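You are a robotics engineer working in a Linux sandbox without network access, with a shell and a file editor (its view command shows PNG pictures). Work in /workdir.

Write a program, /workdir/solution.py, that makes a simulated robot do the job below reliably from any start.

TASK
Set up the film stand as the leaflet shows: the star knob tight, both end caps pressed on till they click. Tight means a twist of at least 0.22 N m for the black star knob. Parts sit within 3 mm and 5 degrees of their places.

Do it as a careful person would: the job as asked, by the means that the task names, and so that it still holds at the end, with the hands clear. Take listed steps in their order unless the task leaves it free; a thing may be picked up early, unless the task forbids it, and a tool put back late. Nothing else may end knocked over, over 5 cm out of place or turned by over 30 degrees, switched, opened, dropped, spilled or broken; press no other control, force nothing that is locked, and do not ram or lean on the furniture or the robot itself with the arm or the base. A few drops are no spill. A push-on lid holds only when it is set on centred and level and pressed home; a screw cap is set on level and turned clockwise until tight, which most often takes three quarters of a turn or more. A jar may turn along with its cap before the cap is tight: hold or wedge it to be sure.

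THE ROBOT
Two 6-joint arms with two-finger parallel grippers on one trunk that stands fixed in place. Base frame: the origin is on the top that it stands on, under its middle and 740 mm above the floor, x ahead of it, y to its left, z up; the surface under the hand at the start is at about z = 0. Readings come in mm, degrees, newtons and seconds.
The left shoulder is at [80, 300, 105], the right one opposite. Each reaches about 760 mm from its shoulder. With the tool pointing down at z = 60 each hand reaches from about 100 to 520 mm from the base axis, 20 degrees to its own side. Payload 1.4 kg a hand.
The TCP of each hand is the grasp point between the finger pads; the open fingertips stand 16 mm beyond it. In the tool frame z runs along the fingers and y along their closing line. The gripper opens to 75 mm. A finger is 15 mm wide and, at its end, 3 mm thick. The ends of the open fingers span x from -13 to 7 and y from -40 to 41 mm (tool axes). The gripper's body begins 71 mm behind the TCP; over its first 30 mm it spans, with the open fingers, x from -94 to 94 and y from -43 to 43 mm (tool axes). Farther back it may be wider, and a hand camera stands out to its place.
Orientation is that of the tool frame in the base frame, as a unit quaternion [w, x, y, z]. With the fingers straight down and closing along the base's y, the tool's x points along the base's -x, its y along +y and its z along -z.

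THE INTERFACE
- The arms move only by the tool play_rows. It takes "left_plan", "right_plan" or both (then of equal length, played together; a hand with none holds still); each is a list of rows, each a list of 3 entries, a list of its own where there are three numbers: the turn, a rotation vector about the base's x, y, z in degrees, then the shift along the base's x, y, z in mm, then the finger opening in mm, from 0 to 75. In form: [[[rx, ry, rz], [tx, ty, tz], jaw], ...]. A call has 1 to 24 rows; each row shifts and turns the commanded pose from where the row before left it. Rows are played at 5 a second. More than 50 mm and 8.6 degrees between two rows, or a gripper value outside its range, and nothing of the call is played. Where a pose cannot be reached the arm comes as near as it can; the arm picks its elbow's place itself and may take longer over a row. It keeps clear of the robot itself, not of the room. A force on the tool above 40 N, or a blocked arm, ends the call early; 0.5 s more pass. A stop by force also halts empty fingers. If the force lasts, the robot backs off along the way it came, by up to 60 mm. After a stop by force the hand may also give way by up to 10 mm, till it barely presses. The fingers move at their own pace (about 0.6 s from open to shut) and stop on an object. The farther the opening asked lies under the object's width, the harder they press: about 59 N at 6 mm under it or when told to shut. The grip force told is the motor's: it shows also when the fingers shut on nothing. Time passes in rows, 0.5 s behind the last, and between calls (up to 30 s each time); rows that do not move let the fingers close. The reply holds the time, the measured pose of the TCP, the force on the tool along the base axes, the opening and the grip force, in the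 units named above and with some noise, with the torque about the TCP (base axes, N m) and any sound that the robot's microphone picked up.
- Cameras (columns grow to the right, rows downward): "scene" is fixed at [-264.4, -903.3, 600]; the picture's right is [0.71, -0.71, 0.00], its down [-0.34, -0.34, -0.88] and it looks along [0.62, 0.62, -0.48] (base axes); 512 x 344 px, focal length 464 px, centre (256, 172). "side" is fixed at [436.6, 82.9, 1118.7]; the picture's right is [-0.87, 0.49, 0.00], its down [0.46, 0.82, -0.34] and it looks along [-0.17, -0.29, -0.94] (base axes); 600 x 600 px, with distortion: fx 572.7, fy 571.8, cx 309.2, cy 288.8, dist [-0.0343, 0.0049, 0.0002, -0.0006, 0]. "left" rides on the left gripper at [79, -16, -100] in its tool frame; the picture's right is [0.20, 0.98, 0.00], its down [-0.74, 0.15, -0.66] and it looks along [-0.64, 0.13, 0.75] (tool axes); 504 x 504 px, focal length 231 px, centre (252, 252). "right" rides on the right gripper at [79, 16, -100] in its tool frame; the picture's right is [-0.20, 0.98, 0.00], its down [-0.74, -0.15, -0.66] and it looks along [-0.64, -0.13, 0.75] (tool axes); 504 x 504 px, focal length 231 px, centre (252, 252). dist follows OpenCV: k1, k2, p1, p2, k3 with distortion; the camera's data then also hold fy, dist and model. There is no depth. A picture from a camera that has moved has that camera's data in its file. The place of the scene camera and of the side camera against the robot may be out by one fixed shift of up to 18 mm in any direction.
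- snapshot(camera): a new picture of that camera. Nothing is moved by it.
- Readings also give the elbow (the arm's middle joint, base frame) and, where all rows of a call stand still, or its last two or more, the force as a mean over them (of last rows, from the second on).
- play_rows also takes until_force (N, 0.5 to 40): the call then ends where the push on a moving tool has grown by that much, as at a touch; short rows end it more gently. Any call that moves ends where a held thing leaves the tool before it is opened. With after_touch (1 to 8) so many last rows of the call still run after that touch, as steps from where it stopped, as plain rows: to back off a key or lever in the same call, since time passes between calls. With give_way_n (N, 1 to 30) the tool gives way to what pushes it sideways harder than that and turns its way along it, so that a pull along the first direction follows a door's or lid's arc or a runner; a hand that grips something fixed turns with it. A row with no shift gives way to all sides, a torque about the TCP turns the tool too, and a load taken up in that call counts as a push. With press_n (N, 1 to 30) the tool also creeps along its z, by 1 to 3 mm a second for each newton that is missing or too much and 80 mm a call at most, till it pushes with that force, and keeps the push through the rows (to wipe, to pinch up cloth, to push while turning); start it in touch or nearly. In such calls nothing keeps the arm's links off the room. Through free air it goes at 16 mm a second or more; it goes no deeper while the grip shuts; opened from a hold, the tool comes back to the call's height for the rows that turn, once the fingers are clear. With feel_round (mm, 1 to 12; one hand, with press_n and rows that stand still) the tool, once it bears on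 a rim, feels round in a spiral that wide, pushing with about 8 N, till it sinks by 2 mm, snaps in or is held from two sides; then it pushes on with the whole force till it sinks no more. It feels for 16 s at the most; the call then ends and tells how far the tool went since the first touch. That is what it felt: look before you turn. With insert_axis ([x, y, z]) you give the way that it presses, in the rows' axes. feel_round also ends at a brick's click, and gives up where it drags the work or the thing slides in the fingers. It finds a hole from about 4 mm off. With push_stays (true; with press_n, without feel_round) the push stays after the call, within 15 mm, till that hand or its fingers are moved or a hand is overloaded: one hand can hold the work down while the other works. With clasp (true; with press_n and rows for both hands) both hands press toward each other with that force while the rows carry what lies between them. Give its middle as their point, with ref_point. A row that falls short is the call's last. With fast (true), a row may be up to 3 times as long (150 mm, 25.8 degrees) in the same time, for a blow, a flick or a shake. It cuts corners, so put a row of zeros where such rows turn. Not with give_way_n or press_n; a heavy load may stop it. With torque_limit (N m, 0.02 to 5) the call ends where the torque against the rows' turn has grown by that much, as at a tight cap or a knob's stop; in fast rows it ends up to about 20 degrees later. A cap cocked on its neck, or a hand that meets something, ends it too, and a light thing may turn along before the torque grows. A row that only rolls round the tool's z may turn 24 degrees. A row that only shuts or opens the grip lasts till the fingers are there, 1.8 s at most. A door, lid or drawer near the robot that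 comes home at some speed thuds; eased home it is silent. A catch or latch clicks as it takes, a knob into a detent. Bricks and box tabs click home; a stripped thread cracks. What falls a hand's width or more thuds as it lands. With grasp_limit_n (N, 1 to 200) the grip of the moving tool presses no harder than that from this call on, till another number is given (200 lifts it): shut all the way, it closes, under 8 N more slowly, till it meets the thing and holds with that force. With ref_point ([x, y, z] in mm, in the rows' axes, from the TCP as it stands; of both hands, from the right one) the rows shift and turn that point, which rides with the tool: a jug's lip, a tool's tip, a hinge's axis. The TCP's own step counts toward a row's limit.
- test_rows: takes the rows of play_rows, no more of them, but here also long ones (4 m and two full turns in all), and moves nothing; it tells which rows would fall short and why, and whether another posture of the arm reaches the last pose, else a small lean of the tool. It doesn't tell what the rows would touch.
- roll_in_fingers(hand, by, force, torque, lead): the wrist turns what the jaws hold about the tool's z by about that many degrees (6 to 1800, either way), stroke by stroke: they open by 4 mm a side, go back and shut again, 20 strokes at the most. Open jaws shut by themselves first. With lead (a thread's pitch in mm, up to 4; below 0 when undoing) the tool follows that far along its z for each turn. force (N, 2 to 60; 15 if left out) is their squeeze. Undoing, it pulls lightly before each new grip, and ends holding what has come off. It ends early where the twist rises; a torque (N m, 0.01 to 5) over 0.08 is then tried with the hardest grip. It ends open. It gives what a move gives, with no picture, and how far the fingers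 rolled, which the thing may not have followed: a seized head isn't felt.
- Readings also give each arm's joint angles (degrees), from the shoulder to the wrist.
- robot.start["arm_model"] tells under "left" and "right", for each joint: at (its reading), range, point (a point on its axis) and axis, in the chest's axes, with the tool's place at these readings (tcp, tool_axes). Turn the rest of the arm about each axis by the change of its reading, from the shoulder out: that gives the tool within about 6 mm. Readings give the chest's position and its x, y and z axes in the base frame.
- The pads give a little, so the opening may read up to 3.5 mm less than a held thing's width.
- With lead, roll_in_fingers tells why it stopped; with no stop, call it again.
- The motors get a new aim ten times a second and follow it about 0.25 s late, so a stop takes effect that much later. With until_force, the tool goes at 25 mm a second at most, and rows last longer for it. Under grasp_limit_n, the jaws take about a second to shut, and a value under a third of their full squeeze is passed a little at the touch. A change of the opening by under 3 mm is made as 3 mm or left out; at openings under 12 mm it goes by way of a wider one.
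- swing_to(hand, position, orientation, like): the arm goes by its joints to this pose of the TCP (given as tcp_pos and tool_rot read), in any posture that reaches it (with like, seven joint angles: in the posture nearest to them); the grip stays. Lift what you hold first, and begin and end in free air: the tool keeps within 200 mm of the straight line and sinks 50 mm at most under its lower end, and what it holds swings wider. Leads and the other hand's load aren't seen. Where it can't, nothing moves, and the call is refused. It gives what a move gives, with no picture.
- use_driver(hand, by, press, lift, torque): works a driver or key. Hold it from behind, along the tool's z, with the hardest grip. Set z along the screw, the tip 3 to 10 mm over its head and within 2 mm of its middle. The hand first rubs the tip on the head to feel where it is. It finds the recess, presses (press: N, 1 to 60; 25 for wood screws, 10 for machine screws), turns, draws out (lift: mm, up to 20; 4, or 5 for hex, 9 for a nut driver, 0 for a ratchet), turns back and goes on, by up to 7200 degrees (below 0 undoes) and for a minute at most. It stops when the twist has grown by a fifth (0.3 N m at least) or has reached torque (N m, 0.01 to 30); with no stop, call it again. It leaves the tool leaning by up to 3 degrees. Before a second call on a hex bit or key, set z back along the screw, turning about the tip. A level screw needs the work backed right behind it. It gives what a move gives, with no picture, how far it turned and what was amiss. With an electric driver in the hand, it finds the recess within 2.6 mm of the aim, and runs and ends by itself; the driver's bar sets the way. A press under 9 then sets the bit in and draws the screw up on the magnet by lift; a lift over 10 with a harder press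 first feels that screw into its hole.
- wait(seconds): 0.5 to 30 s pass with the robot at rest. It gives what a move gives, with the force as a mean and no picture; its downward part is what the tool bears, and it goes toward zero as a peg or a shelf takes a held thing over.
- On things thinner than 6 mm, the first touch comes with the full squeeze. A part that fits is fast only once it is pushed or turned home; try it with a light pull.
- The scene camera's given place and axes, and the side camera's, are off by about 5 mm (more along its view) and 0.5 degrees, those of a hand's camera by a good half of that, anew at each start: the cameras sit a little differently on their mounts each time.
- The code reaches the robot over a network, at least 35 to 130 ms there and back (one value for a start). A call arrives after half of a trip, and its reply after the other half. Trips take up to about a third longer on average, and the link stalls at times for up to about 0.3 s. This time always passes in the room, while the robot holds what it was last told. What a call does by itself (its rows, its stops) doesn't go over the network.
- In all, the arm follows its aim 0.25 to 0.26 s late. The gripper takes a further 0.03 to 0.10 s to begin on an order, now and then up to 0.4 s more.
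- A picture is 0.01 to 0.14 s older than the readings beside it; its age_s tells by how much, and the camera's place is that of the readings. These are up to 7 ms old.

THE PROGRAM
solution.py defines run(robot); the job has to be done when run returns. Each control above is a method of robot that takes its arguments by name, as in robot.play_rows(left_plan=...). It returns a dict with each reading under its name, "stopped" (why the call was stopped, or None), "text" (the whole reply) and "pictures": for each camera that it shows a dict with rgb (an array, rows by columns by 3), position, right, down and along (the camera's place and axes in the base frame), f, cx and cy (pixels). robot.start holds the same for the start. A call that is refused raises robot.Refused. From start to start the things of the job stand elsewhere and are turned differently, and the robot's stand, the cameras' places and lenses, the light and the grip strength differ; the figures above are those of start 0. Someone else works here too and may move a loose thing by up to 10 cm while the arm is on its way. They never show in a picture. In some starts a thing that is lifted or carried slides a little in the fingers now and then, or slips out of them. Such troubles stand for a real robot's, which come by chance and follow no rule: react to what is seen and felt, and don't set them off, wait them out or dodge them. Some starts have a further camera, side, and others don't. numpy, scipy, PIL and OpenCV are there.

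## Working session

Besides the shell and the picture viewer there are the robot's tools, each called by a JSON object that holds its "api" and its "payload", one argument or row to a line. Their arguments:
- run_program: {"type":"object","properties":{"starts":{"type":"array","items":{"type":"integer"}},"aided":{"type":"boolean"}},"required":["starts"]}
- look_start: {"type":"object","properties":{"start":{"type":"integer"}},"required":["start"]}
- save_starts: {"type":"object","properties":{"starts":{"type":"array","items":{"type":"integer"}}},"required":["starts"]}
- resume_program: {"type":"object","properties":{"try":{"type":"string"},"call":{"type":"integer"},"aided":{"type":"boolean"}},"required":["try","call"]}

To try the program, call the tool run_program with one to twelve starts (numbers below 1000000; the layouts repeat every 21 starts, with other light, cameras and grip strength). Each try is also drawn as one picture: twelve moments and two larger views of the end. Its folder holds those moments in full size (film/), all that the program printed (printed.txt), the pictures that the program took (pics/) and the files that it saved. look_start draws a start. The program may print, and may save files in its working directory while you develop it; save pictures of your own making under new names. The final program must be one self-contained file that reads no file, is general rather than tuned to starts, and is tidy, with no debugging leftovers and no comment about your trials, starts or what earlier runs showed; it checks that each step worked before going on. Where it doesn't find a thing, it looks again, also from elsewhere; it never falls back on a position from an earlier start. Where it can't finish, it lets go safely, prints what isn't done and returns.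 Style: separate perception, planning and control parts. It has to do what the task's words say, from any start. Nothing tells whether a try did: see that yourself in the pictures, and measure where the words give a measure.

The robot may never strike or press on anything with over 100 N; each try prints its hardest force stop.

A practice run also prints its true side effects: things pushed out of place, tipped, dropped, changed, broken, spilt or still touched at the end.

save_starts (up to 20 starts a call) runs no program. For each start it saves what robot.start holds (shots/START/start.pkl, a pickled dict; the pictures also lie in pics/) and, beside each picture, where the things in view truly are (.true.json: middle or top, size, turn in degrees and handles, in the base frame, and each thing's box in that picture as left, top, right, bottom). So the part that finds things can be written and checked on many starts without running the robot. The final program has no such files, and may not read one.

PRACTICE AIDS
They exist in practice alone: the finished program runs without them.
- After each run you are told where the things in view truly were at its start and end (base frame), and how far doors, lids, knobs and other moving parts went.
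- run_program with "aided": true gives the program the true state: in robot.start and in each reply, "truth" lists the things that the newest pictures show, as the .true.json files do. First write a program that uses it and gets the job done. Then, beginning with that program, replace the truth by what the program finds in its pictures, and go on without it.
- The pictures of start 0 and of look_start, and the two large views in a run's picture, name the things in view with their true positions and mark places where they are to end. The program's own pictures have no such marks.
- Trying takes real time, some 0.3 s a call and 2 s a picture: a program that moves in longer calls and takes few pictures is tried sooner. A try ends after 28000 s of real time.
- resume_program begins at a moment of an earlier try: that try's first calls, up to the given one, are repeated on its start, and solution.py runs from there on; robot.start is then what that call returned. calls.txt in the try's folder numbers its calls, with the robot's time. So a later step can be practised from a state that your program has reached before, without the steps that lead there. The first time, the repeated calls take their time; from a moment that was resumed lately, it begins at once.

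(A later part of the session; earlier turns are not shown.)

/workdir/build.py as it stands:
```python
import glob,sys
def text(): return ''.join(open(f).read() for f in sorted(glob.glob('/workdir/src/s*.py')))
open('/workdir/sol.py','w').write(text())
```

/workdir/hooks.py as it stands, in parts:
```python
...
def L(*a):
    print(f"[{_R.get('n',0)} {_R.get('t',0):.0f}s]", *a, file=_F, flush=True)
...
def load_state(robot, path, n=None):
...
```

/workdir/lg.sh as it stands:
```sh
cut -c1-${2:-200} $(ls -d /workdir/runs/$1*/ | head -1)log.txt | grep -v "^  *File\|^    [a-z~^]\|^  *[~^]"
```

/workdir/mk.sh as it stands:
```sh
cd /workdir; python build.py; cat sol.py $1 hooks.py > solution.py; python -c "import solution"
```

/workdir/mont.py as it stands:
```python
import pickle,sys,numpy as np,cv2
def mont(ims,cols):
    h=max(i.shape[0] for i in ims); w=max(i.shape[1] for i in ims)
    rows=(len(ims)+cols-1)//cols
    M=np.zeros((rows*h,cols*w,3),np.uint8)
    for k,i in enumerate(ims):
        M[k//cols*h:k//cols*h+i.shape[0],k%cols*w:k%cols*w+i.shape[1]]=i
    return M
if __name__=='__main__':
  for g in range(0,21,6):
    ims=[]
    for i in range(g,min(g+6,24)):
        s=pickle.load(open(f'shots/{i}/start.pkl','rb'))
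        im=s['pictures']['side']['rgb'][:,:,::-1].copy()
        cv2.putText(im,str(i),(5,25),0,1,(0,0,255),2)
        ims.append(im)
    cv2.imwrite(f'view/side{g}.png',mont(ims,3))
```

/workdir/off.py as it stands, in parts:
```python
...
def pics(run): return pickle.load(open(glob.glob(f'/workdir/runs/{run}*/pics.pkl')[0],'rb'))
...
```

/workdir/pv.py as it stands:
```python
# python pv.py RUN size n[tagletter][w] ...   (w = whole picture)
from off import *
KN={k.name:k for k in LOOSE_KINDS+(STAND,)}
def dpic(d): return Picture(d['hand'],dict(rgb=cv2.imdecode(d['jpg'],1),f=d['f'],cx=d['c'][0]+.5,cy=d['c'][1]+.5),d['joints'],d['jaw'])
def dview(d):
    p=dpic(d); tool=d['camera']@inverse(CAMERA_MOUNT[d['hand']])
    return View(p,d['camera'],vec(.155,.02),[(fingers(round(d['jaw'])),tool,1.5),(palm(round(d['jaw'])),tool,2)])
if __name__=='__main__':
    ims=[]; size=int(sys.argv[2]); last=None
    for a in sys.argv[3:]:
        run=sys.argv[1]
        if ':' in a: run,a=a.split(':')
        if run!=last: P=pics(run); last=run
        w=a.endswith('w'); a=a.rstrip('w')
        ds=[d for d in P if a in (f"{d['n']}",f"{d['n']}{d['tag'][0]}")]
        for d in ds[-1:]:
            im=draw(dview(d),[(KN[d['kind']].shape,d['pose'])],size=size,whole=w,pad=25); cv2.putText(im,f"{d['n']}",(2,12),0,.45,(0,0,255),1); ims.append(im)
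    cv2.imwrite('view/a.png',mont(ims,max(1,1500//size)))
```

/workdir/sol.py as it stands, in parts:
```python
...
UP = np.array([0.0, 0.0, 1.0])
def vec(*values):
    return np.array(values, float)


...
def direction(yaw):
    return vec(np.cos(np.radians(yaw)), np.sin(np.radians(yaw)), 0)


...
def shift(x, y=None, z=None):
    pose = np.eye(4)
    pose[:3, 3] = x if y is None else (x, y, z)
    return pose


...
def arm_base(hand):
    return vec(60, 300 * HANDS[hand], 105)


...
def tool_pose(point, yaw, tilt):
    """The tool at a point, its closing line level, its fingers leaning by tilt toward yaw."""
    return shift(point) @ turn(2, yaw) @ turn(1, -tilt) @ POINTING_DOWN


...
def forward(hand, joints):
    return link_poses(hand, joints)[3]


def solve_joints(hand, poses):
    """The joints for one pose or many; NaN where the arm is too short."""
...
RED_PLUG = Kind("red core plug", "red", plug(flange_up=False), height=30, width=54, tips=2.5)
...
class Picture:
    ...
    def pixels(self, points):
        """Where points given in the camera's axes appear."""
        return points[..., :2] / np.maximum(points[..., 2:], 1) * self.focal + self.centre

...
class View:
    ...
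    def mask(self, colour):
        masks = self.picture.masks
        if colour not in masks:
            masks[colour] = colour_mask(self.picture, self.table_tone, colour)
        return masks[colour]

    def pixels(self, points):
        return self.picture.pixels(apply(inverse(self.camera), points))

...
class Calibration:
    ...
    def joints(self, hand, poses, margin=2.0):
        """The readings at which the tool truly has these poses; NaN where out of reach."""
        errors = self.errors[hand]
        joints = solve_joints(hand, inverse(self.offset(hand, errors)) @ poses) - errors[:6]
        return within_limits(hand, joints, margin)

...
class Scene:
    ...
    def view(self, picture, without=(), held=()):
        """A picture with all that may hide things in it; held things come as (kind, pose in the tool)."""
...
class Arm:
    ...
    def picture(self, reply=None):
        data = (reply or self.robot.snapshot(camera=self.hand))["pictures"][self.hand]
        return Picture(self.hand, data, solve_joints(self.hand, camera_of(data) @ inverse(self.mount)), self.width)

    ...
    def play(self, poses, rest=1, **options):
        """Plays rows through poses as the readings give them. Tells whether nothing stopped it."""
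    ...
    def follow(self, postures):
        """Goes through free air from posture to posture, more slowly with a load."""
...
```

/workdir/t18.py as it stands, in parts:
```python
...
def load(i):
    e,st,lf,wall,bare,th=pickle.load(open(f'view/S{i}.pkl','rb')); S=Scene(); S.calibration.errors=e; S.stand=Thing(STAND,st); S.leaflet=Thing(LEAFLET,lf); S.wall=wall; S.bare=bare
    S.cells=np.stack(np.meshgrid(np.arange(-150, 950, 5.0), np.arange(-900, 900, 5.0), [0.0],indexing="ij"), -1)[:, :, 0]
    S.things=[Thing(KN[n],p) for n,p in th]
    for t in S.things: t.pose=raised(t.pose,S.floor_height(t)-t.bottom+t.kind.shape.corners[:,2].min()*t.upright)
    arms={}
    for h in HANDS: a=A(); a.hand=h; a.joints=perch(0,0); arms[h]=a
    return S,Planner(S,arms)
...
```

```bash
cd /workdir && bash lg.sh 027_start25 170 | grep -v "^\[[0-9]* [0-9]*s\]    " | grep -v "STATE\|load\|film stand\|sunk\|grip" | head -90
```

```text
[52 74s] parts 12 [] last black film roll [445.27 271.98   0.  ] q0.58
[52 74s] PLAN cork brake disc [288.01 264.46   0.  ] left tilt 16 cost 8.3 lift 80/125
[54 106s] obs cork brake disc s0.97 sh1.00 [286.1 265.2  -0.6] [286.  265.2  -0.3]
[54 106s] review black film roll s0.54 tint0.86 [-9.2  0.5 -1.1]
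[56 108s] obs cork brake disc s0.93 sh1.00 [286.  265.8  -0.5] [285.8 265.6  -0.4]
[70 129s] seat 0 cork brake disc s0.94 sh0.90 n131 [-1.2 -0.3  0.5]
[70 129s] seat 114.0 cork brake disc s0.10 sh1.00 n200 [ -0.4  -0.3 111. ]
[70 129s] PLAN red core plug [529.6  177.28   0.  ] left tilt 16 cost 7.0 lift 80/115
[72 132s] obs red core plug None [529.6 177.3   0. ]
[72 132s] LOSE red core plug [529.6  177.28   0.  ]
[72 132s] SETBACK the red core plug is not where it was
[75 137s] look left [-19.  21.  59.  70.   0.  61.]
[75 137s] parts 11 ['red core plug'] last cork brake disc [368.95 122.98  11.94] q0.92
[77 140s] look left [  0.  -0.  80.  75.  -1. 108.]
[77 140s] parts 11 ['red core plug'] last cork brake disc [368.95 122.98  11.94] q0.92
[79 143s] look left [-19.  19.  62.  69.   0.  61.]
[79 143s] parts 11 ['red core plug'] last cork brake disc [368.95 122.98  11.94] q0.92
[82 150s] look right [54. 20. 61. 70. -0. 60.]
[82 150s] parts 12 [] last red core plug [621.34 202.05   0.  ] q0.56
[82 150s] PLAN red core plug [621.34 202.05   0.  ] left tilt 32 cost 8.4 lift 95/115
[85 158s] obs red core plug None [621.3 202.    0. ]
[85 158s] LOSE red core plug [621.34 202.05   0.  ]
[85 158s] SETBACK the red core plug is not where it was
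[88 164s] look left [ -1.  21.  59.  71.   1. 108.]
[88 164s] parts 12 [] last red core plug [622.86 200.63   0.  ] q0.65
[88 164s] PLAN red core plug [622.86 200.63   0.  ] left tilt 32 cost 8.5 lift 95/115
[90 168s] obs red core plug s0.74 sh1.00 [627.2 198.2   0.4] [627.  198.3   0.1]
[90 168s] SETBACK things round the red core plug are not where they were
[91 169s] PLAN red core plug [627.01 198.3    0.1 ] left tilt 40 cost 14.4 lift 30/30 PARK [350. 320.   0.]
[93 175s] obs red core plug None [627.  198.3   0.1]
[93 175s] LOSE red core plug [627.01 198.3    0.1 ]
[93 175s] SETBACK the red core plug is not where it was
[96 182s] look left [ -0.  20.  60.  70.  -0. 108.]
[96 182s] parts 12 [] last red core plug [621.87 200.71   0.  ] q0.67
[96 182s] PLAN red core plug [621.87 200.71   0.  ] left tilt 32 cost 8.5 lift 95/115
[98 186s] obs red core plug s0.79 sh1.00 [625.8 199.7   0.3] [625.7 199.8   0.1]
[98 186s] SETBACK things round the red core plug are not where they were
[99 188s] PLAN red core plug [625.7  199.79   0.06] left tilt 40 cost 14.3 lift 30/30 PARK [350. 320.   0.]
[100 194s] SETBACK the left arm fell short
[101 197s] PLAN red core plug [625.7  199.79   0.06] left tilt 40 cost 14.3 lift 30/30 PARK [350. 320.   0.]
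[103 202s] obs red core plug s0.77 sh1.00 [622.9 201.3  -0.8] [623.1 201.3  -0.2]
[105 204s] obs red core plug s0.78 sh1.00 [623.2 202.8  -0.8] [623.2 202.1  -0.4]
[114 220s] PLAN red core plug [353.83 320.11   0.  ] left tilt 16 cost 7.0 lift 80/115
[116 222s] obs red core plug s0.85 sh1.00 [351.5 319.   -0.6] [351.5 319.   -0.3]
[118 224s] obs red core plug s0.84 sh1.00 [351.4 317.9  -1.1] [351.6 318.5  -0.6]
[132 245s] seat 0 red core plug s0.85 sh0.92 n209 [-0.8 -0.4  1.3]
[132 245s] seat 104.0 red core plug s0.09 sh1.00 n219 [ -1.   -0.1 105.7]
[132 245s] PLAN black film roll [445.27 271.98   0.  ] left tilt 16 cost 3.0 lift 105/105
[134 248s] obs black film roll s0.84 sh1.00 [441.6 272.2  -1.5] [441.9 272.1  -0.8]
[136 250s] obs black film roll s0.73 sh1.00 [441.5 272.1  -1.7] [441.9 272.1  -1.1]
[150 272s] seat 0 black film roll s0.93 sh0.93 n189 [ 0.2  0.5 -0.9]
[150 272s] seat 94.0 black film roll s0.17 sh1.00 n178 [ 1.2  1.9 92.5]
[150 272s] PLAN yellow core plug [548.7  330.43   0.  ] left tilt 16 cost 3.4 lift 65/65
[152 276s] obs yellow core plug None [548.7 330.4   0. ]
[152 276s] LOSE yellow core plug [548.7  330.43   0.  ]
[152 276s] SETBACK the yellow core plug is not where it was
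[155 280s] look left [-0. 20. 61. 69.  0. 60.]
[155 280s] parts 11 ['yellow core plug'] last black film roll [368.82 123.89  32.2 ] q0.58
[157 282s] look left [ 0. -1. 81. 75.  0. 60.]
[157 282s] parts 11 ['yellow core plug'] last black film roll [368.82 123.89  32.2 ] q0.58
[159 286s] look left [ 18.  19.  60.  70.  -0. 108.]
[159 286s] parts 12 [] last yellow core plug [550.21 330.89   0.  ] q0.52
[159 286s] PLAN yellow core plug [550.21 330.89   0.  ] left tilt 24 cost 3.6 lift 65/65
[161 291s] obs yellow core plug s0.83 sh1.00 [550.7 330.2  -0.8] [550.9 330.2  -0.4]
[163 292s] obs yellow core plug s0.79 sh1.00 [550.8 329.9  -0.9] [550.9 330.   -0.6]
[177 313s] seat 0 yellow core plug s0.91 sh0.78 n127 [-0.2 -0.5 -0.5]
[177 313s] seat 54.0 yellow core plug s0.21 sh1.00 n173 [ 3.  -0.7 61.4]
[177 313s] PLAN steel pressure ring [412.32  16.72   0.  ] left tilt 8 cost 4.0 lift 35/35
[179 318s] obs steel pressure ring s0.69 sh0.22 [411.7  14.6  -0. ] [411.7  14.6  -0. ]
[181 319s] obs steel pressure ring None [411.7  14.6  -0. ]
[181 319s] LOSE steel pressure ring [411.71  14.63  -0.  ]
[181 319s] SETBACK the steel pressure ring is not where it was
[185 328s] look right [ 36.  20.  60.  71.   1. -60.]
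[185 328s] review white guide roller s0.97 tint0.76 [-2.4  7.2 -0.4]
[185 328s] parts 12 [] last steel pressure ring [411.49  22.8    0.  ] q0.80
[185 328s] PLAN steel pressure ring [411.49  22.8    0.  ] left tilt 8 cost 3.8 lift 35/35
[188 335s] obs steel pressure ring s0.73 sh0.26 [413.   16.8  -0. ] [413.   16.8  -0. ]
[188 335s] review white guide roller s0.92 tint0.77 [ 3.8 -5.4  1. ]
[190 337s] obs steel pressure ring s0.71 sh0.37 [412.   15.8  -0.3] [412.5  16.2  -0. ]
[204 355s] seat 0 steel pressure ring s0.89 sh0.62 n80 [-1.1  0.4  0.2]
[204 355s] seat 24.0 steel pressure ring s0.93 sh0.87 n112 [-1.4  0.5  1.2]
[204 355s] PLAN black star knob [118.46 -63.19   0.  ] left tilt 24 cost 4.8 lift 25/25
[206 360s] obs black star knob s0.83 sh1.00 [115.1 -69.3   0.8] [115.3 -68.9   0.4]
[206 360s] review green end cap s1.00 tint1.00 [ 0.4 -8.7  0.4]
[206 360s] review roller holder s0.69 tint0.88 [-0.7 -5.3  1.9]
[208 362s] obs black star knob s0.67 sh1.00 [113.4 -69.7   2. ] [114.6 -68.9   1.1]
[218 377s] ODD l 7 [  0.4  -0.8 -11.2] {'until_force': 8} [368.0, 135.4, 142.9] F [-3.2, 1.7, -1.4] M [0.01, -0.01, -0.02] w 40.7 ["stopped in row 5 (left hand): the forc
[220 383s] ODD l 5 [-0.  0.  9.] {'until_force': 8} [368.7, 134.4, 137.8] F [-1.1, 0.5, -0.3] M [-0.31, -0.49, 0.03] w 40.9 ["stopped in row 4 (left hand): the force on t
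[292 609s] ODD l 17 [3.4 3.9 0.7] {'torque_limit': 0.2} [366.6, 138.2, 131.1] F [0.8, -0.5, -0.2] M [0.45, 0.41, -0.17] w 40.7 ['stopped in row 8 (left hand): the torque 
[300 618s] seat 0 black star knob s0.79 sh0.96 n80 [ 0.7 -0.7 -0.7]
```

```bash
cd /workdir && bash lg.sh 027_start22 230 | sed -n '/^\[171 /,/^\[256 /p' | cut -c1-175 | awk 'NR<6 || NR>24' | head -50; bash lg.sh 027_start22 420 | grep "out of reach";  bash lg.sh 027_start25 420 | grep "out of reach"; python -W ignore pv.py 027_start22 370 130ow 133lw 135lw 138lw 027_start25:85o 027_start25:93o 027_start25:152o 027_start25:181o
```

```text
[171 280s]    l 17 [-0.9 -2.1 -1.3] {'press_n': 5, 'torque_limit': 0.4} [402.3, 153.8, 143.4] F [3.8, -1.4, 7.3] M [-0.06, 0.9, 0.02] w 40.6 []
[172 282s] ODD l 5 [ 0. -0.  9.] {'until_force': 8} [402.4, 153.9, 143.8] F [2.5, -1.5, 2.4] M [-0.01, -0.02, -0.03] w 40.6 ["stopped in row 4 (left hand): the force on the to
[175 289s] grip 40.9
[176 294s]    l 17 [ 0.4 -1.1 -1.6] {'torque_limit': 0.2} [402.7, 157.2, 145.9] F [-7.2, 0.0, -1.2] M [0.23, -1.14, 0.11] w 40.6 []
[179 301s] grip 40.9
[219 423s] grip 40.9
[220 430s]    l 17 [ 0.6 -0.6 -0.8] {'torque_limit': 0.2} [402.5, 157.4, 140.0] F [-7.8, 2.1, -2.8] M [0.08, -1.17, 0.06] w 40.6 []
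[223 437s] grip 40.9
[224 438s] ODD l 17 [ 1.3 -0.1 -2.5] {'torque_limit': 0.2} [401.3, 157.9, 142.6] F [4.1, -1.0, 2.6] M [0.14, 0.38, -0.04] w 40.6 ['stopped in row 3 (left hand): the torque gre
[253 482s] grip 0.0
[255 485s] ODD l 8 [-182.5  143.9  138.6] {} [283.9, 270.5, 263.7] F [1.0, -0.7, 4.2] M [0.0, 0.05, 0.04] w 64.2 ['left hand out of reach, approached as far as the arm can: ro
[255 485s] SETBACK the left arm fell short
[255 485s] STATE recovered
[257 488s] real 419.88340616226196
[255 485s] ODD l 8 [-182.5  143.9  138.6] {} [283.9, 270.5, 263.7] F [1.0, -0.7, 4.2] M [0.0, 0.05, 0.04] w 64.2 ['left hand out of reach, approached as far as the arm can: row 6 (row 6: joint 4 at its end (1 is at the shoulder); short by 20.0 mm and 4.0 degrees)']
```

View /workdir/view/a.png

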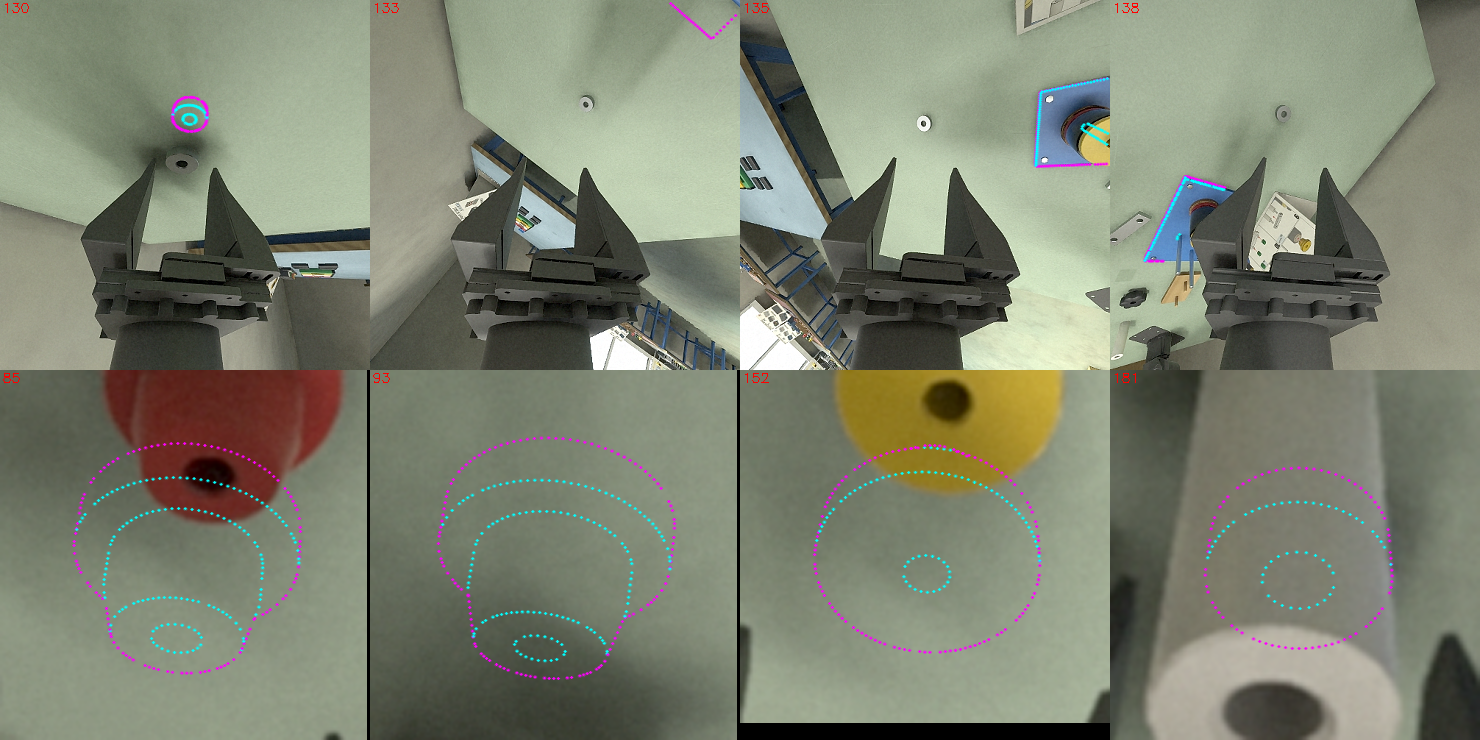

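```bash
cd /workdir && ls runs/027_start25 | head; sed -n '84,86p;92,94p;100,103p' runs/027_start25/calls.txt | cut -c1-600; ls runs/027_start25/pics | head -5; python - <<'EOF'
import glob,json
for f in sorted(glob.glob('/workdir/runs/027_start25/pics/*.json'))[20:40]:
    d=json.load(open(f)); print(f[-16:],d.get('age_s'),d['position'])
EOF
```

```text
calls.txt
film
film.png
log.txt
pics
pics.pkl
printed.txt
solution.py
state101.pkl
state108.pkl
84 158.0 s play_rows
85 158.1 s snapshot
86 159.4 s play_rows
92 175.2 s play_rows
93 175.4 s snapshot
94 177.9 s play_rows
100 194.0 s play_rows
101 196.6 s play_rows
102 202.5 s play_rows
103 202.6 s snapshot
000_left.json
000_left.png
000_right.json
000_right.png
000_scene.json
cs/047_left.json 0.019 [16.0, 493.1, 378.2]
cs/050_left.json 0.022 [282.7, 265.0, 396.2]
s/054_right.json 0.036 [179.3, -459.4, 379.5]
s/056_right.json 0.026 [101.9, -494.5, 379.1]
s/058_right.json 0.043 [16.2, -494.0, 380.8]
s/061_right.json 0.043 [282.7, -268.3, 396.7]
cs/065_left.json 0.045 [187.5, 248.5, 149.8]
cs/067_left.json 0.042 [188.8, 249.0, 114.7]
cs/073_left.json 0.045 [279.3, 175.9, 233.3]
cs/075_left.json 0.049 [279.2, 175.2, 230.3]
cs/084_left.json 0.019 [279.6, 173.5, 231.8]
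cs/086_left.json 0.035 [430.7, 191.6, 147.3]
cs/090_left.json 0.025 [380.2, 71.1, 310.3]
cs/092_left.json 0.022 [418.9, 190.4, 364.6]
cs/095_left.json 0.019 [374.3, 73.0, 308.4]
s/098_right.json 0.032 [342.1, -79.9, 294.1]
cs/102_left.json 0.045 [498.3, 191.6, 113.7]
cs/106_left.json 0.029 [521.8, 185.3, 357.1]
cs/108_left.json 0.029 [501.0, 216.6, 115.7]
cs/112_left.json 0.019 [504.4, 182.7, 94.2]
```

```bash
cd /workdir && python - <<'EOF'
from pv import *
for run,ns in (('027_start25',(72,85,90,93,98,103,152,161)),('027_start22',(130,140))):
    for d in pics(run):
        if d['n'] in ns and d['tag']=='obs': print(run,d['n'],d['joints'].round(1),forward(d['hand'],d['joints'])[:3,3].round(1), d['camera'][:3,3].round(1))
EOF
python -W ignore pv.py 027_start25 370 72ow 75lw 85ow 90ow 93ow 103ow 152ow 155lw
```

```text
027_start25 72 [-13.3  52.5  41.2  75.   -0.6   0.9] [528.2 186.7  65.2] [423.5 188.5 142.9]
027_start25 85 [-10.   60.7  29.3  64.4   4.2   8.6] [612.3 208.1  59. ] [492.  188.5 112.6]
027_start25 90 [-8.8 60.  30.  62.8 -2.3 -2.4] [617.  208.8  63.4] [495.  214.3 114.2]
027_start25 93 [-11.1  47.   57.7  38.5   7.2  10. ] [626.5 202.6  63.3] [498.1 179.5  95.5]
027_start25 98 [-10.   58.7  33.9  60.7   3.7   7.4] [614.6 207.   56.9] [492.4 190.5 108.1]
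027_start25 103 [-10.2  46.4  58.9  38.9   4.4   5.9] [620.8 207.   59.8] [492.3 192.8  94.8]
027_start25 152 [ 4.2 60.  24.2 86.2 -1.  -2.2] [542.1 333.9  77.4] [441.6 314.6 157.7]
027_start25 161 [ 4.3 41.8 57.5 61.3 -1.5 -1.5] [544.6 333.3  80. ] [432.6 312.9 145.7]
027_start22 130 [ 2.7 60.4 26.  65.4 -2.9 -2. ] [624.8 319.8  78.2] [505.7 299.2 130.2]
027_start22 140 [ 1.9 44.5 57.1 43.4  1.4  5.2] [618.9 318.6  80.8] [498.4 281.7 116.7]
```

View /workdir/view/a.png

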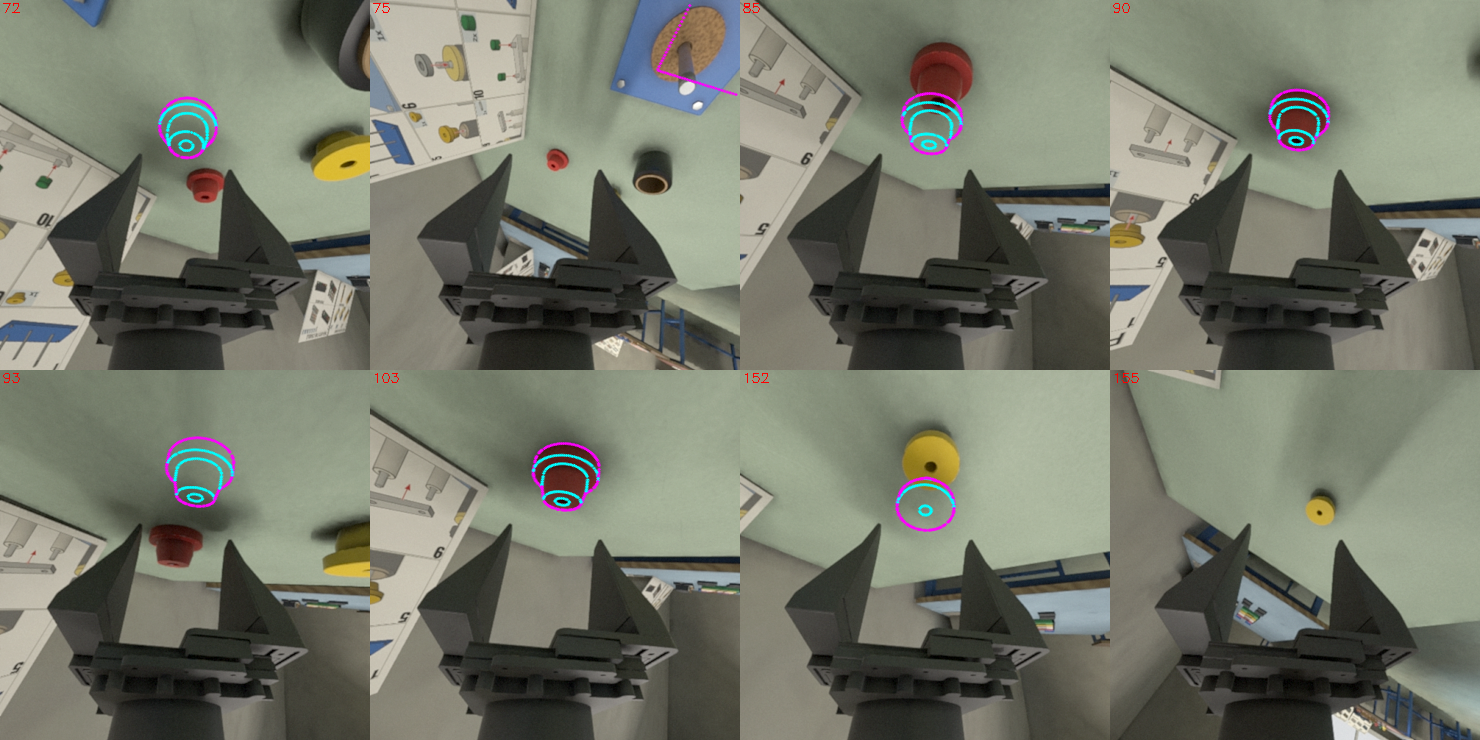

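```bash
cd /workdir && ls runs/027_start25/state*.pkl | tr '\n' ' ' | sed 's/runs.027_start25.//g' | cut -c1-200; cat > x1.py <<'EOF'

def run(robot):
    J, _ = load_state(robot, '/workdir/runs/027_start25/state91.pkl', 92)
    a = J.arms['left']; t = next(t for t in J.scene.things if t.kind is RED_PLUG)
    for k in range(8):
        r = robot.snapshot(camera='left'); p = a.picture(r); v = J.scene.view(p, [t])
        m = np.argwhere(v.mask('red')[:330] > 0)[:, ::-1].mean(0)
        L(r['time_s'], r['pictures']['left'].get('age_s'), r['left_tcp_pos'], r['left_joint angles'] if 'left_joint angles' in r else [k for k in r], r['left_ft_force'], m, v.pixels(t.middle))
EOF
bash mk.sh x1.py
```

```text
state101.pkl state108.pkl state121.pkl state132.pkl state139.pkl state150.pkl state153.pkl state166.pkl state177.pkl state182.pkl state193.pkl state204.pkl state211.pkl state300.pkl state307.pkl state
```

{"api": "resume_program", "payload": {
  "try": "027_start25",
  "call": 92
}}

```text
start 25: the program ran to its end; ended at 175 s after 1 calls; force stops 0; side effects: none; picture: runs/028_start25/film.png
truly, at the start (base frame, mm): cork brake disc middle [286.0, 267.0, 5.0], turned -158.0 degrees; red core plug middle [525.0, 181.0, 15.0], turned 150.0 degrees; black film roll middle [440.0, 275.0, 30.0], turned 46.0 degrees; yellow core plug middle [548.0, 334.0, 15.0], turned 8.0 degrees; steel pressure ring middle [413.0, 19.0, 5.0], turned 157.0 degrees; white guide roller middle [387.0, -10.0, 38.0], turned 91.0 degrees; white guide roller middle [234.0, -18.0, 38.0], turned 117.0 degrees; tie bar middle [218.0, 181.0, 5.0], turned -92.0 degrees; black star knob middle [118.0, -61.0, 12.0], turned -176.0 degrees; green end cap middle [153.0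, 130.0, 8.0], turned 105.0 degrees; green end cap middle [272.0, -163.0, 8.0], turned -83.0 degrees; roller holder middle [202.0, -110.0, 20.0], turned -135.0 degrees; leaflet middle [556.0, -75.0, 133.0], turned -143.0 degrees
truly, at the end (base frame, mm): cork brake disc middle [368.0, 128.0, 17.0], turned 168.0 degrees; red core plug middle [620.0, 205.0, 15.0], turned 150.0 degrees; black film roll middle [440.0, 275.0, 30.0], turned 46.0 degrees; yellow core plug middle [548.0, 334.0, 15.0], turned 8.0 degrees; steel pressure ring middle [413.0, 19.0, 5.0], turned 157.0 degrees; white guide roller middle [387.0, -10.0, 38.0], turned 91.0 degrees; white guide roller middle [234.0, -18.0, 38.0], turned 117.0 degrees; tie bar middle [218.0, 181.0, 5.0], turned -92.0 degrees; black star knob middle [118.0, -61.0, 12.0], turned -176.0 degrees; green end cap middle [153.0, 130.0, 8.0], turned 105.0 degrees; green end cap middle [272.0, -163.0, 8.0], turned -83.0 degrees; leaflet middle [556.0, -75.0, 133.0], turned -143.0 degrees; roller holder middle [202.0, -110.0, 20.0], turned -135.0 degrees
'left_joint angles'] if 'left_joint angles' in r else [k for k in r], r['left_ft_force'], m, v.pixels(t.middle))
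      ~^^^^^^^^^^
KeyError: 'time_s'
```

```bash
cd /workdir && bash lg.sh 028 260
```

```text
[93 0s] Traceback (most recent call last):
    L(r['time_s'], r['pictures']['left'].get('age_s'), r['left_tcp_pos'], r['left_joint angles'] if 'left_joint angles' in r else [k for k in r], r['left_ft_force'], m, v.pixels(t.middle))
KeyError: 'time_s'

[93 0s] real 0.7854154109954834
```

```bash
cd /workdir && cat > x1.py <<'EOF'

def run(robot):
    J, _ = load_state(robot, '/workdir/runs/027_start25/state91.pkl', 92)
    a = J.arms['left']; t = next(t for t in J.scene.things if t.kind is RED_PLUG)
    L(robot.start['text'][:700])
    for k in range(10):
        r = robot.snapshot(camera='left'); p = a.picture(r); v = J.scene.view(p, [t])
        m = np.argwhere(v.mask('red')[:330] > 0)[:, ::-1].mean(0)
        if k == 0: L(list(r), r['text'][:300], list(r['pictures']['left']))
        L(r['pictures']['left'].get('age_s'), vec(*r['pictures']['left']['position']), p.joints, m, v.pixels(t.middle))
EOF
bash mk.sh x1.py
```

```text
(no output)
```

{"api": "resume_program", "payload": {
  "try": "027_start25",
  "call": 92
}}

```text
start 25: the program ran to its end; ended at 177 s after 10 calls; force stops 0; side effects: none; picture: runs/029_start25/film.png
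truly, at the start (base frame, mm): cork brake disc middle [286.0, 267.0, 5.0], turned -158.0 degrees; red core plug middle [525.0, 181.0, 15.0], turned 150.0 degrees; black film roll middle [440.0, 275.0, 30.0], turned 46.0 degrees; yellow core plug middle [548.0, 334.0, 15.0], turned 8.0 degrees; steel pressure ring middle [413.0, 19.0, 5.0], turned 157.0 degrees; white guide roller middle [387.0, -10.0, 38.0], turned 91.0 degrees; white guide roller middle [234.0, -18.0, 38.0], turned 117.0 degrees; tie bar middle [218.0, 181.0, 5.0], turned -92.0 degrees; black star knob middle [118.0, -61.0, 12.0], turned -176.0 degrees; green end cap middle [153.0, 130.0, 8.0], turned 105.0 degrees; green end cap middle [272.0, -163.0, 8.0], turned -83.0 degrees; roller holder middle [202.0, -110.0, 20.0], turned -135.0 degrees; leaflet middle [556.0, -75.0, 133.0], turned -143.0 degrees
truly, at the end (base frame, mm): cork brake disc middle [368.0, 128.0, 17.0], turned 168.0 degrees; red core plug middle [620.0, 205.0, 15.0], turned 150.0 degrees; black film roll middle [440.0, 275.0, 30.0], turned 46.0 degrees; yellow core plug middle [548.0, 334.0, 15.0], turned 8.0 degrees; steel pressure ring middle [413.0, 19.0, 5.0], turned 157.0 degrees; white guide roller middle [387.0, -10.0, 38.0], turned 91.0 degrees; white guide roller middle [234.0, -18.0, 38.0], turned 117.0 degrees; tie bar middle [218.0, 181.0, 5.0], turned -92.0 degrees; black star knob middle [118.0, -61.0, 12.0], turned -176.0 degrees; green end cap middle [153.0, 130.0, 8.0], turned 105.0 degrees; green end cap middle [272.0, -163.0, 8.0], turned -83.0 degrees; leaflet middle [556.0, -75.0, 133.0], turned -143.0 degrees; roller holder middle [202.0, -110.0, 20.0], turned -135.0 degrees
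```

```bash
cd /workdir && bash lg.sh 029 360
```

```text
[92 0s] time_s: 175.2
left_tcp_pos: [626.6, 202.9, 63.4]
left_tool_rot: [0.321, -0.011, 0.947, 0.001]
left_ft_force: [-5.9, 1.6, -0.1]
left_moment: [-0.02, -0.04, 0.0]
left_gripper_width: 71.0
left_gripper_force: 0.0
left_joint angles: [11.1, 47.0, 0.0, 57.6, 38.5, 97.3, 9.9]
left_elbow: [269.2, 259.1, 285.2]
right_tcp_pos: [247.7, -299.3, 279.8]
right_tool_rot: [0.273, -0.005, 0.962, -0.006]
right_ft_force: [1.1, -0.2, 0.2]
right_moment: [0.01, -0.04, 0.0]
right_gripper_width: 10.1
right_gripper_force: 0.1
right_joint angles: [0.9, -25.3, 0.0, 88.6, 85.0, 90.9, 0.0]
right_elbow: [-33.1, -300.8, 343.7]
left joints allow a turn about the tool's z of: [130.0, -110.0]
chest position: [-0.0, 0.1, 104.8]
[93 0s] ['stopped', 'text', 'taken', 'pictures'] taken ['position', 'right', 'down', 'along', 'f', 'cx', 'cy', 'age_s', 'rgb']
[93 0s] 0.042 [504.6 182.6  94.1] [-11.08  47.02  57.62  38.46   7.23  10.05] [237.07 235.45] [268.8  150.06]
[94 0s] 0.022 [504.5 182.7  93.8] [-11.08  47.03  57.66  38.46   7.23  10.04] [235.65 244.24] [268.46 150.81]
[95 0s] 0.019 [504.3 182.7  95.9] [-11.08  46.76  57.66  38.53   7.24  10.05] [235.52 247.11] [269.1  146.82]
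[96 0s] 0.035 [504.2 182.9  96.7] [-11.06  46.72  57.55  38.69   7.21  10.04] [235.51 247.38] [268.97 145.69]
[97 0s] 0.042 [502.7 183.1  94.2] [-11.07  47.04  57.57  39.1    7.2   10.03] [235.65 247.52] [266.45 154.35]
[98 0s] 0.035 [501.3 183.4  92. ] [-11.06  47.3   57.63  39.47   7.22  10.05] [236.03 246.01] [263.9  161.85]
[99 0s] 0.029 [501.4 183.4  92.1] [-11.06  47.3   57.61  39.46   7.22  10.05] [239.3  235.74] [264.   161.48]
[100 0s] 0.035 [501.4 183.4  92. ] [-11.06  47.32  57.6   39.47   7.22  10.05] [242.02 227.42] [263.95 161.71]
[101 0s] 0.032 [501.4 183.3  92.1] [-11.07  47.29  57.62  39.45   7.22  10.06] [244.96 218.22] [264.18 161.46]
[102 0s] 0.039 [501.4 183.4  92. ] [-11.06  47.31  57.61  39.46   7.22  10.05] [247.23 209.59] [263.96 161.69]
[102 0s] real 4.508076906204224
```

```bash
cd /workdir && ls runs/029_start25/pics/*.png runs/029_start25/film | tr '\n' ' ' | cut -c1-700; python - <<'EOF'
import cv2,glob
from mont import mont
f=sorted(glob.glob('/workdir/runs/029_start25/pics/*_left.png'))
g=sorted(glob.glob('/workdir/runs/029_start25/film/*'))
ims=[cv2.resize(cv2.imread(x),(370,370)) for x in (f[0],f[1],f[4],f[-1])]+[cv2.resize(cv2.imread(x),(370,280)) for x in (g[0],g[len(g)//3],g[-2],g[-1])]
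cv2.imwrite('/workdir/view/a.png',mont(ims,4))
EOF
```

```text
runs/029_start25/pics/113_left.png runs/029_start25/pics/114_left.png runs/029_start25/pics/115_left.png runs/029_start25/pics/116_left.png runs/029_start25/pics/117_left.png runs/029_start25/pics/118_left.png runs/029_start25/pics/119_left.png runs/029_start25/pics/120_left.png runs/029_start25/pics/121_left.png runs/029_start25/pics/122_left.png  runs/029_start25/film: 00_169s.png 01_169s.png 02_169s.png 03_169s.png 04_169s.png 05_169s.png 06_177s.png 07_177s.png 08_177s.png 09_177s.png 10_177s.png 11_177s.png 
```

View /workdir/view/a.png

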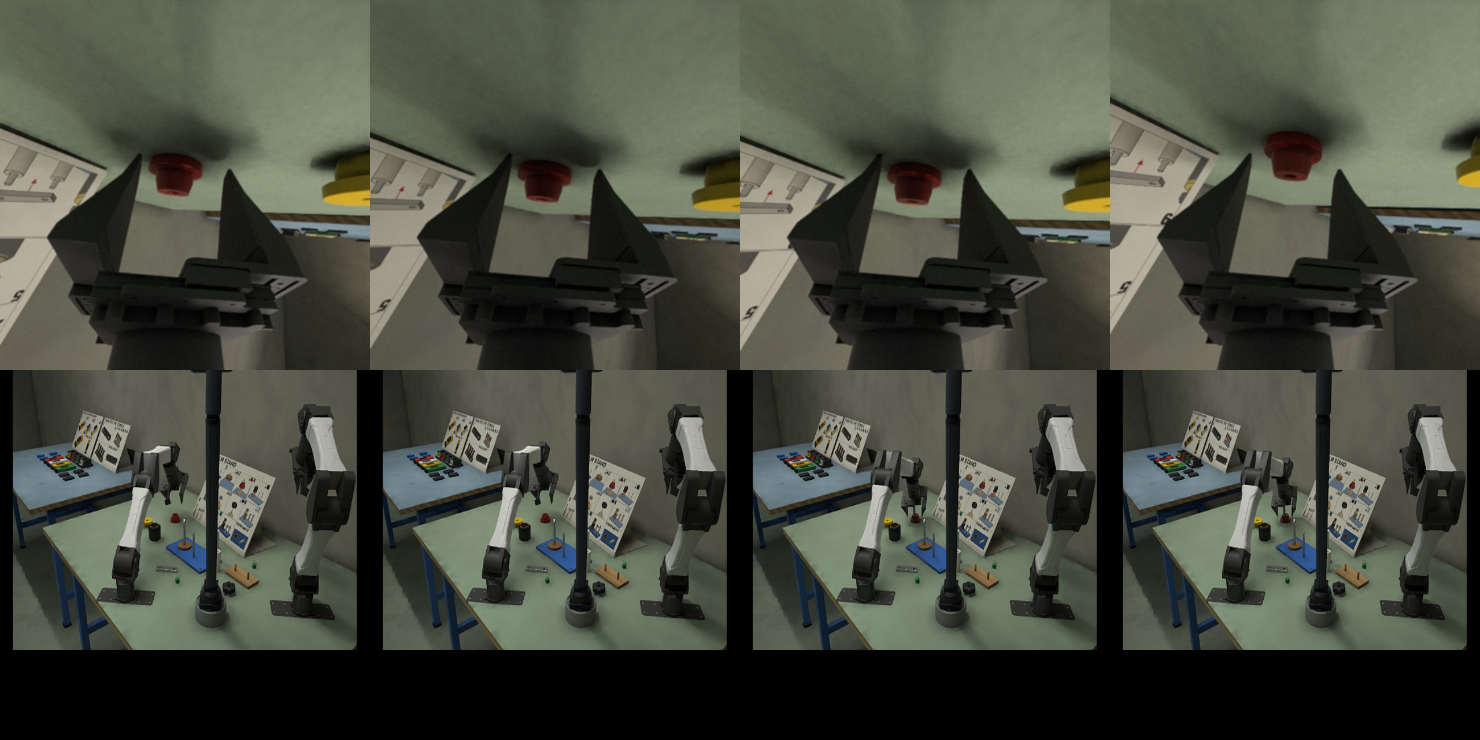

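```bash
cd /workdir && cat > x1.py <<'EOF'

def run(robot):
    J, _ = load_state(robot, '/workdir/runs/027_start25/state91.pkl', 92)
    a = J.arms['left']; t = next(t for t in J.scene.things if t.kind is RED_PLUG); t.pose = shift(623, 201.5, 0)
    def look(tag):
        out = []
        for k in range(3):
            p = a.picture(); v = J.scene.view(p, [t])
            m = np.argwhere(cv2.erode(v.mask('red')[:330], None) > 0)[:, ::-1].mean(0)
            out.append((m - v.pixels(t.middle)).round()); a.play([], rest=1)
        L(tag, p.joints.round(), *out)
    a.play([], rest=20); look('start')
    A = vec(-10, 22, 75, 55, 0, 0)
    a.follow([A]); look('A')
    for e in (50, 42, 36, 32, 29, 26):
        qs = solve_joints('left', np.array([tool_pose(arm_base('left') * (1, 1, 0) + direction(-10) * r + 140 * UP, -10, 32) for r in np.arange(400, 640, .5)]))
        B = qs[np.nanargmin(np.abs(qs[:, 2] - e))]
        a.follow([B]); look(f'B{e}'); a.play([], rest=12); look('  later')
        a.follow([A]); look('  A'); a.play([], rest=12)
EOF
bash mk.sh x1.py
```

```text
(no output)
```

{"api": "resume_program", "payload": {
  "try": "027_start25",
  "call": 92
}}

```text
start 25: the program ran to its end; ended at 294 s after 146 calls; force stops 0; side effects: none; picture: runs/030_start25/film.png
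truly, at the start (base frame, mm): cork brake disc middle [286.0, 267.0, 5.0], turned -158.0 degrees; red core plug middle [525.0, 181.0, 15.0], turned 150.0 degrees; black film roll middle [440.0, 275.0, 30.0], turned 46.0 degrees; yellow core plug middle [548.0, 334.0, 15.0], turned 8.0 degrees; steel pressure ring middle [413.0, 19.0, 5.0], turned 157.0 degrees; white guide roller middle [387.0, -10.0, 38.0], turned 91.0 degrees; white guide roller middle [234.0, -18.0, 38.0], turned 117.0 degrees; tie bar middle [218.0, 181.0, 5.0], turned -92.0 degrees; black star knob middle [118.0, -61.0, 12.0], turned -176.0 degrees; green end cap middle [153.0, 130.0, 8.0], turned 105.0 degrees; green end cap middle [272.0, -163.0, 8.0], turned -83.0 degrees; roller holder middle [202.0, -110.0, 20.0], turned -135.0 degrees; leaflet middle [556.0, -75.0, 133.0], turned -143.0 degrees
truly, at the end (base frame, mm): cork brake disc middle [368.0, 128.0, 17.0], turned 168.0 degrees; red core plug middle [620.0, 205.0, 15.0], turned 150.0 degrees; black film roll middle [440.0, 275.0, 30.0], turned 46.0 degrees; yellow core plug middle [548.0, 334.0, 15.0], turned 8.0 degrees; steel pressure ring middle [413.0, 19.0, 5.0], turned 157.0 degrees; white guide roller middle [387.0, -10.0, 38.0], turned 91.0 degrees; white guide roller middle [234.0, -18.0, 38.0], turned 117.0 degrees; tie bar middle [218.0, 181.0, 5.0], turned -92.0 degrees; black star knob middle [118.0, -61.0, 12.0], turned -176.0 degrees; green end cap middle [153.0, 130.0, 8.0], turned 105.0 degrees; green end cap middle [272.0, -163.0, 8.0], turned -83.0 degrees; leaflet middle [556.0, -75.0, 133.0], turned -143.0 degrees; roller holder middle [202.0, -110.0, 20.0], turned -135.0 degrees
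```

```bash
cd /workdir && bash lg.sh 030 260
```

```text
[99 183s] start [-11.  47.  57.  39.   7.  10.] [ -0. -17.] [ -0. -17.] [ -0. -17.]
[106 188s] A [-10.  23.  75.  55.   1.   1.] [-1. -5.] [-1. -5.] [-1. -5.]
[113 192s] B50 [-10.  39.  51.  58.  -0.  -0.] [ 0. -9.] [ 0. -9.] [ 0. -9.]
[120 198s]   later [-10.  39.  51.  58.  -0.  -0.] [ 0. -9.] [ 0. -9.] [-0. -9.]
[127 202s]   A [-10.  22.  75.  54.  -0.  -0.] [-0. -5.] [-0. -5.] [-0. -5.]
[135 209s] B42 [-10.  45.  41.  63.  -0.  -0.] [  0. -14.] [ -1. -10.] [ -1. -10.]
[142 215s]   later [-10.  45.  41.  63.  -0.  -0.] [ -1. -10.] [ -1. -10.] [ -1. -10.]
[149 220s]   A [-10.  21.  76.  54.  -0.   0.] [-2. -4.] [-2. -5.] [-1. -5.]
[157 227s] B36 [-10.  48.  36.  65.  -0.   0.] [  8. -40.] [ 1. -8.] [ 1. -8.]
[164 233s]   later [-10.  48.  36.  64.  -0.   0.] [ 1. -8.] [ 1. -8.] [ 1. -8.]
[171 237s]   A [-10.  23.  74.  55.  -0.   0.] [-4.  9.] [-2. -5.] [-2. -5.]
[179 245s] B32 [-10.  49.  35.  65.   0.   0.] [  5. -30.] [ 1. -8.] [ 1. -8.]
[186 251s]   later [-10.  49.  35.  65.   0.   0.] [ 1. -8.] [ 1. -8.] [ 1. -8.]
[193 256s]   A [-10.  23.  75.  54.  -0.  -0.] [-4. 11.] [-2. -5.] [-1. -5.]
[201 263s] B29 [-10.  53.  26.  70.  -0.   0.] [ 12. -73.] [ 10. -58.] [-1. -3.]
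[208 269s]   later [-10.  53.  26.  70.  -0.   0.] [-1. -3.] [-1. -3.] [-1. -3.]
[215 273s]   A [-10.  22.  75.  54.  -0.  -0.] [-12.  58.] [-6. 22.] [-2. -6.]
[223 281s] B26 [-10.  54.  24.  71.   0.   1.] [ 17. -81.] [ 13. -63.] [-1. -2.]
[230 287s]   later [-10.  54.  25.  70.   0.   1.] [-1. -1.] [-1. -1.] [-1. -1.]
[237 291s]   A [-10.  22.  75.  55.   0.   0.] [-12.  64.] [-9. 39.] [-2. -4.]
[238 294s] real 60.77289032936096
```

```bash
cd /workdir; cat > x1.py <<'EOF'

def run(robot):
    J, _ = load_state(robot, '/workdir/runs/027_start25/state91.pkl', 92)
    a = J.arms['left']; t = next(t for t in J.scene.things if t.kind is RED_PLUG); t.pose = shift(623, 201.5, 0)
    def look(tag):
        out = []
        for k in range(2):
            p = a.picture(); v = J.scene.view(p, [t])
            m = np.argwhere(cv2.erode(v.mask('red')[:330], None) > 0)[:, ::-1].mean(0)
            out.append((m - v.pixels(t.middle)).round()); a.play([], rest=10 * (1 - k) + 1)
        L(tag, p.joints.round(), *out)
    def slow(B, rate):
        n = int(abs(B[2] - a.joints[2]) / rate) + 1
        t0 = _R['t']; a.play(list(forward('left', np.linspace(a.joints, B, n + 1)[1:])), rest=0); return f'{n} rows {_R["t"] - t0:.1f}s'
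    a.play([], rest=20)
    A = vec(-10, 22, 75, 55, 0, 0)
    a.follow([A]); look('A')
    for e, rate in ((34, 10), (34, 6), (34, 4), (34, 2.5), (26, 6), (26, 4), (26, 2.5)):
        qs = solve_joints('left', np.array([tool_pose(arm_base('left') * (1, 1, 0) + direction(-10) * r + 140 * UP, -10, 32) for r in np.arange(400, 640, .5)]))
        B = qs[np.nanargmin(np.abs(qs[:, 2] - e))]
        look(f'B{e} {rate} ' + slow(B, rate)); look('  A ' + slow(A, rate))
EOF
bash mk.sh x1.py
```

```text
(no output)
```

{"api": "resume_program", "payload": {
  "try": "027_start25",
  "call": 92
}}

```text
start 25: the program ran to its end; ended at 283 s after 76 calls; force stops 0; side effects: none; picture: runs/031_start25/film.png
truly, at the start (base frame, mm): cork brake disc middle [286.0, 267.0, 5.0], turned -158.0 degrees; red core plug middle [525.0, 181.0, 15.0], turned 150.0 degrees; black film roll middle [440.0, 275.0, 30.0], turned 46.0 degrees; yellow core plug middle [548.0, 334.0, 15.0], turned 8.0 degrees; steel pressure ring middle [413.0, 19.0, 5.0], turned 157.0 degrees; white guide roller middle [387.0, -10.0, 38.0], turned 91.0 degrees; white guide roller middle [234.0, -18.0, 38.0], turned 117.0 degrees; tie bar middle [218.0, 181.0, 5.0], turned -92.0 degrees; black star knob middle [118.0, -61.0, 12.0], turned -176.0 degrees; green end cap middle [153.0, 130.0, 8.0], turned 105.0 degrees; green end cap middle [272.0, -163.0, 8.0], turned -83.0 degrees; roller holder middle [202.0, -110.0, 20.0], turned -135.0 degrees; leaflet middle [556.0, -75.0, 133.0], turned -143.0 degrees
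truly, at the end (base frame, mm): cork brake disc middle [368.0, 128.0, 17.0], turned 168.0 degrees; red core plug middle [620.0, 205.0, 15.0], turned 150.0 degrees; black film roll middle [440.0, 275.0, 30.0], turned 46.0 degrees; yellow core plug middle [548.0, 334.0, 15.0], turned 8.0 degrees; steel pressure ring middle [413.0, 19.0, 5.0], turned 157.0 degrees; white guide roller middle [387.0, -10.0, 38.0], turned 91.0 degrees; white guide roller middle [234.0, -18.0, 38.0], turned 117.0 degrees; tie bar middle [218.0, 181.0, 5.0], turned -92.0 degrees; black star knob middle [118.0, -61.0, 12.0], turned -176.0 degrees; green end cap middle [153.0, 130.0, 8.0], turned 105.0 degrees; green end cap middle [272.0, -163.0, 8.0], turned -83.0 degrees; leaflet middle [556.0, -75.0, 133.0], turned -143.0 degrees; roller holder middle [202.0, -110.0, 20.0], turned -135.0 degrees
```

```bash
cd /workdir && bash lg.sh 031 260
```

```text
[98 185s] A [-10.  22.  75.  55.   1.   1.] [-1. -5.] [-1. -5.]
[103 191s] B34 10 5 rows 1.7s [-10.  50.  32.  67.   0.  -0.] [ 11. -59.] [ 1. -6.]
[108 197s]   A 5 rows 1.8s [-10.  22.  76.  54.  -0.  -0.] [-4. 13.] [-2. -5.]
[113 203s] B34 6 7 rows 2.1s [-10.  49.  33.  66.  -0.  -0.] [  4. -32.] [-1. -8.]
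[118 209s]   A 7 rows 2.0s [-10.  23.  74.  55.  -0.   0.] [-2. -4.] [-1. -5.]
[123 216s] B34 4 11 rows 2.9s [-10.  48.  36.  65.   0.   0.] [-0. -9.] [-0. -9.]
[128 222s]   A 10 rows 2.7s [-10.  22.  75.  54.   0.  -0.] [-1. -5.] [-2. -5.]
[133 230s] B34 2.5 17 rows 4.3s [-10.  50.  32.  66.  -0.   0.] [-0. -7.] [-0. -8.]
[138 238s]   A 17 rows 4.0s [-10.  22.  75.  55.  -0.   0.] [-1. -5.] [-1. -5.]
[143 245s] B26 6 9 rows 2.5s [-10.  53.  27.  69.   0.   0.] [ 11. -67.] [-2. -4.]
[148 251s]   A 9 rows 2.4s [-10.  22.  75.  54.  -0.  -0.] [-6. 23.] [-3. -5.]
[153 258s] B26 4 13 rows 3.2s [-10.  53.  26.  69.  -0.   0.] [ 10. -60.] [-2. -3.]
[158 266s]   A 13 rows 3.2s [-10.  22.  75.  54.  -0.  -0.] [-2. -5.] [-1. -5.]
[163 274s] B26 2.5 20 rows 4.6s [-10.  54.  24.  70.  -0.   0.] [ 11. -56.] [-1. -0.]
[168 283s]   A 21 rows 4.8s [-10.  22.  75.  55.  -0.   0.] [-2. -5.] [-3. -5.]
[168 283s] real 41.16364645957947
```

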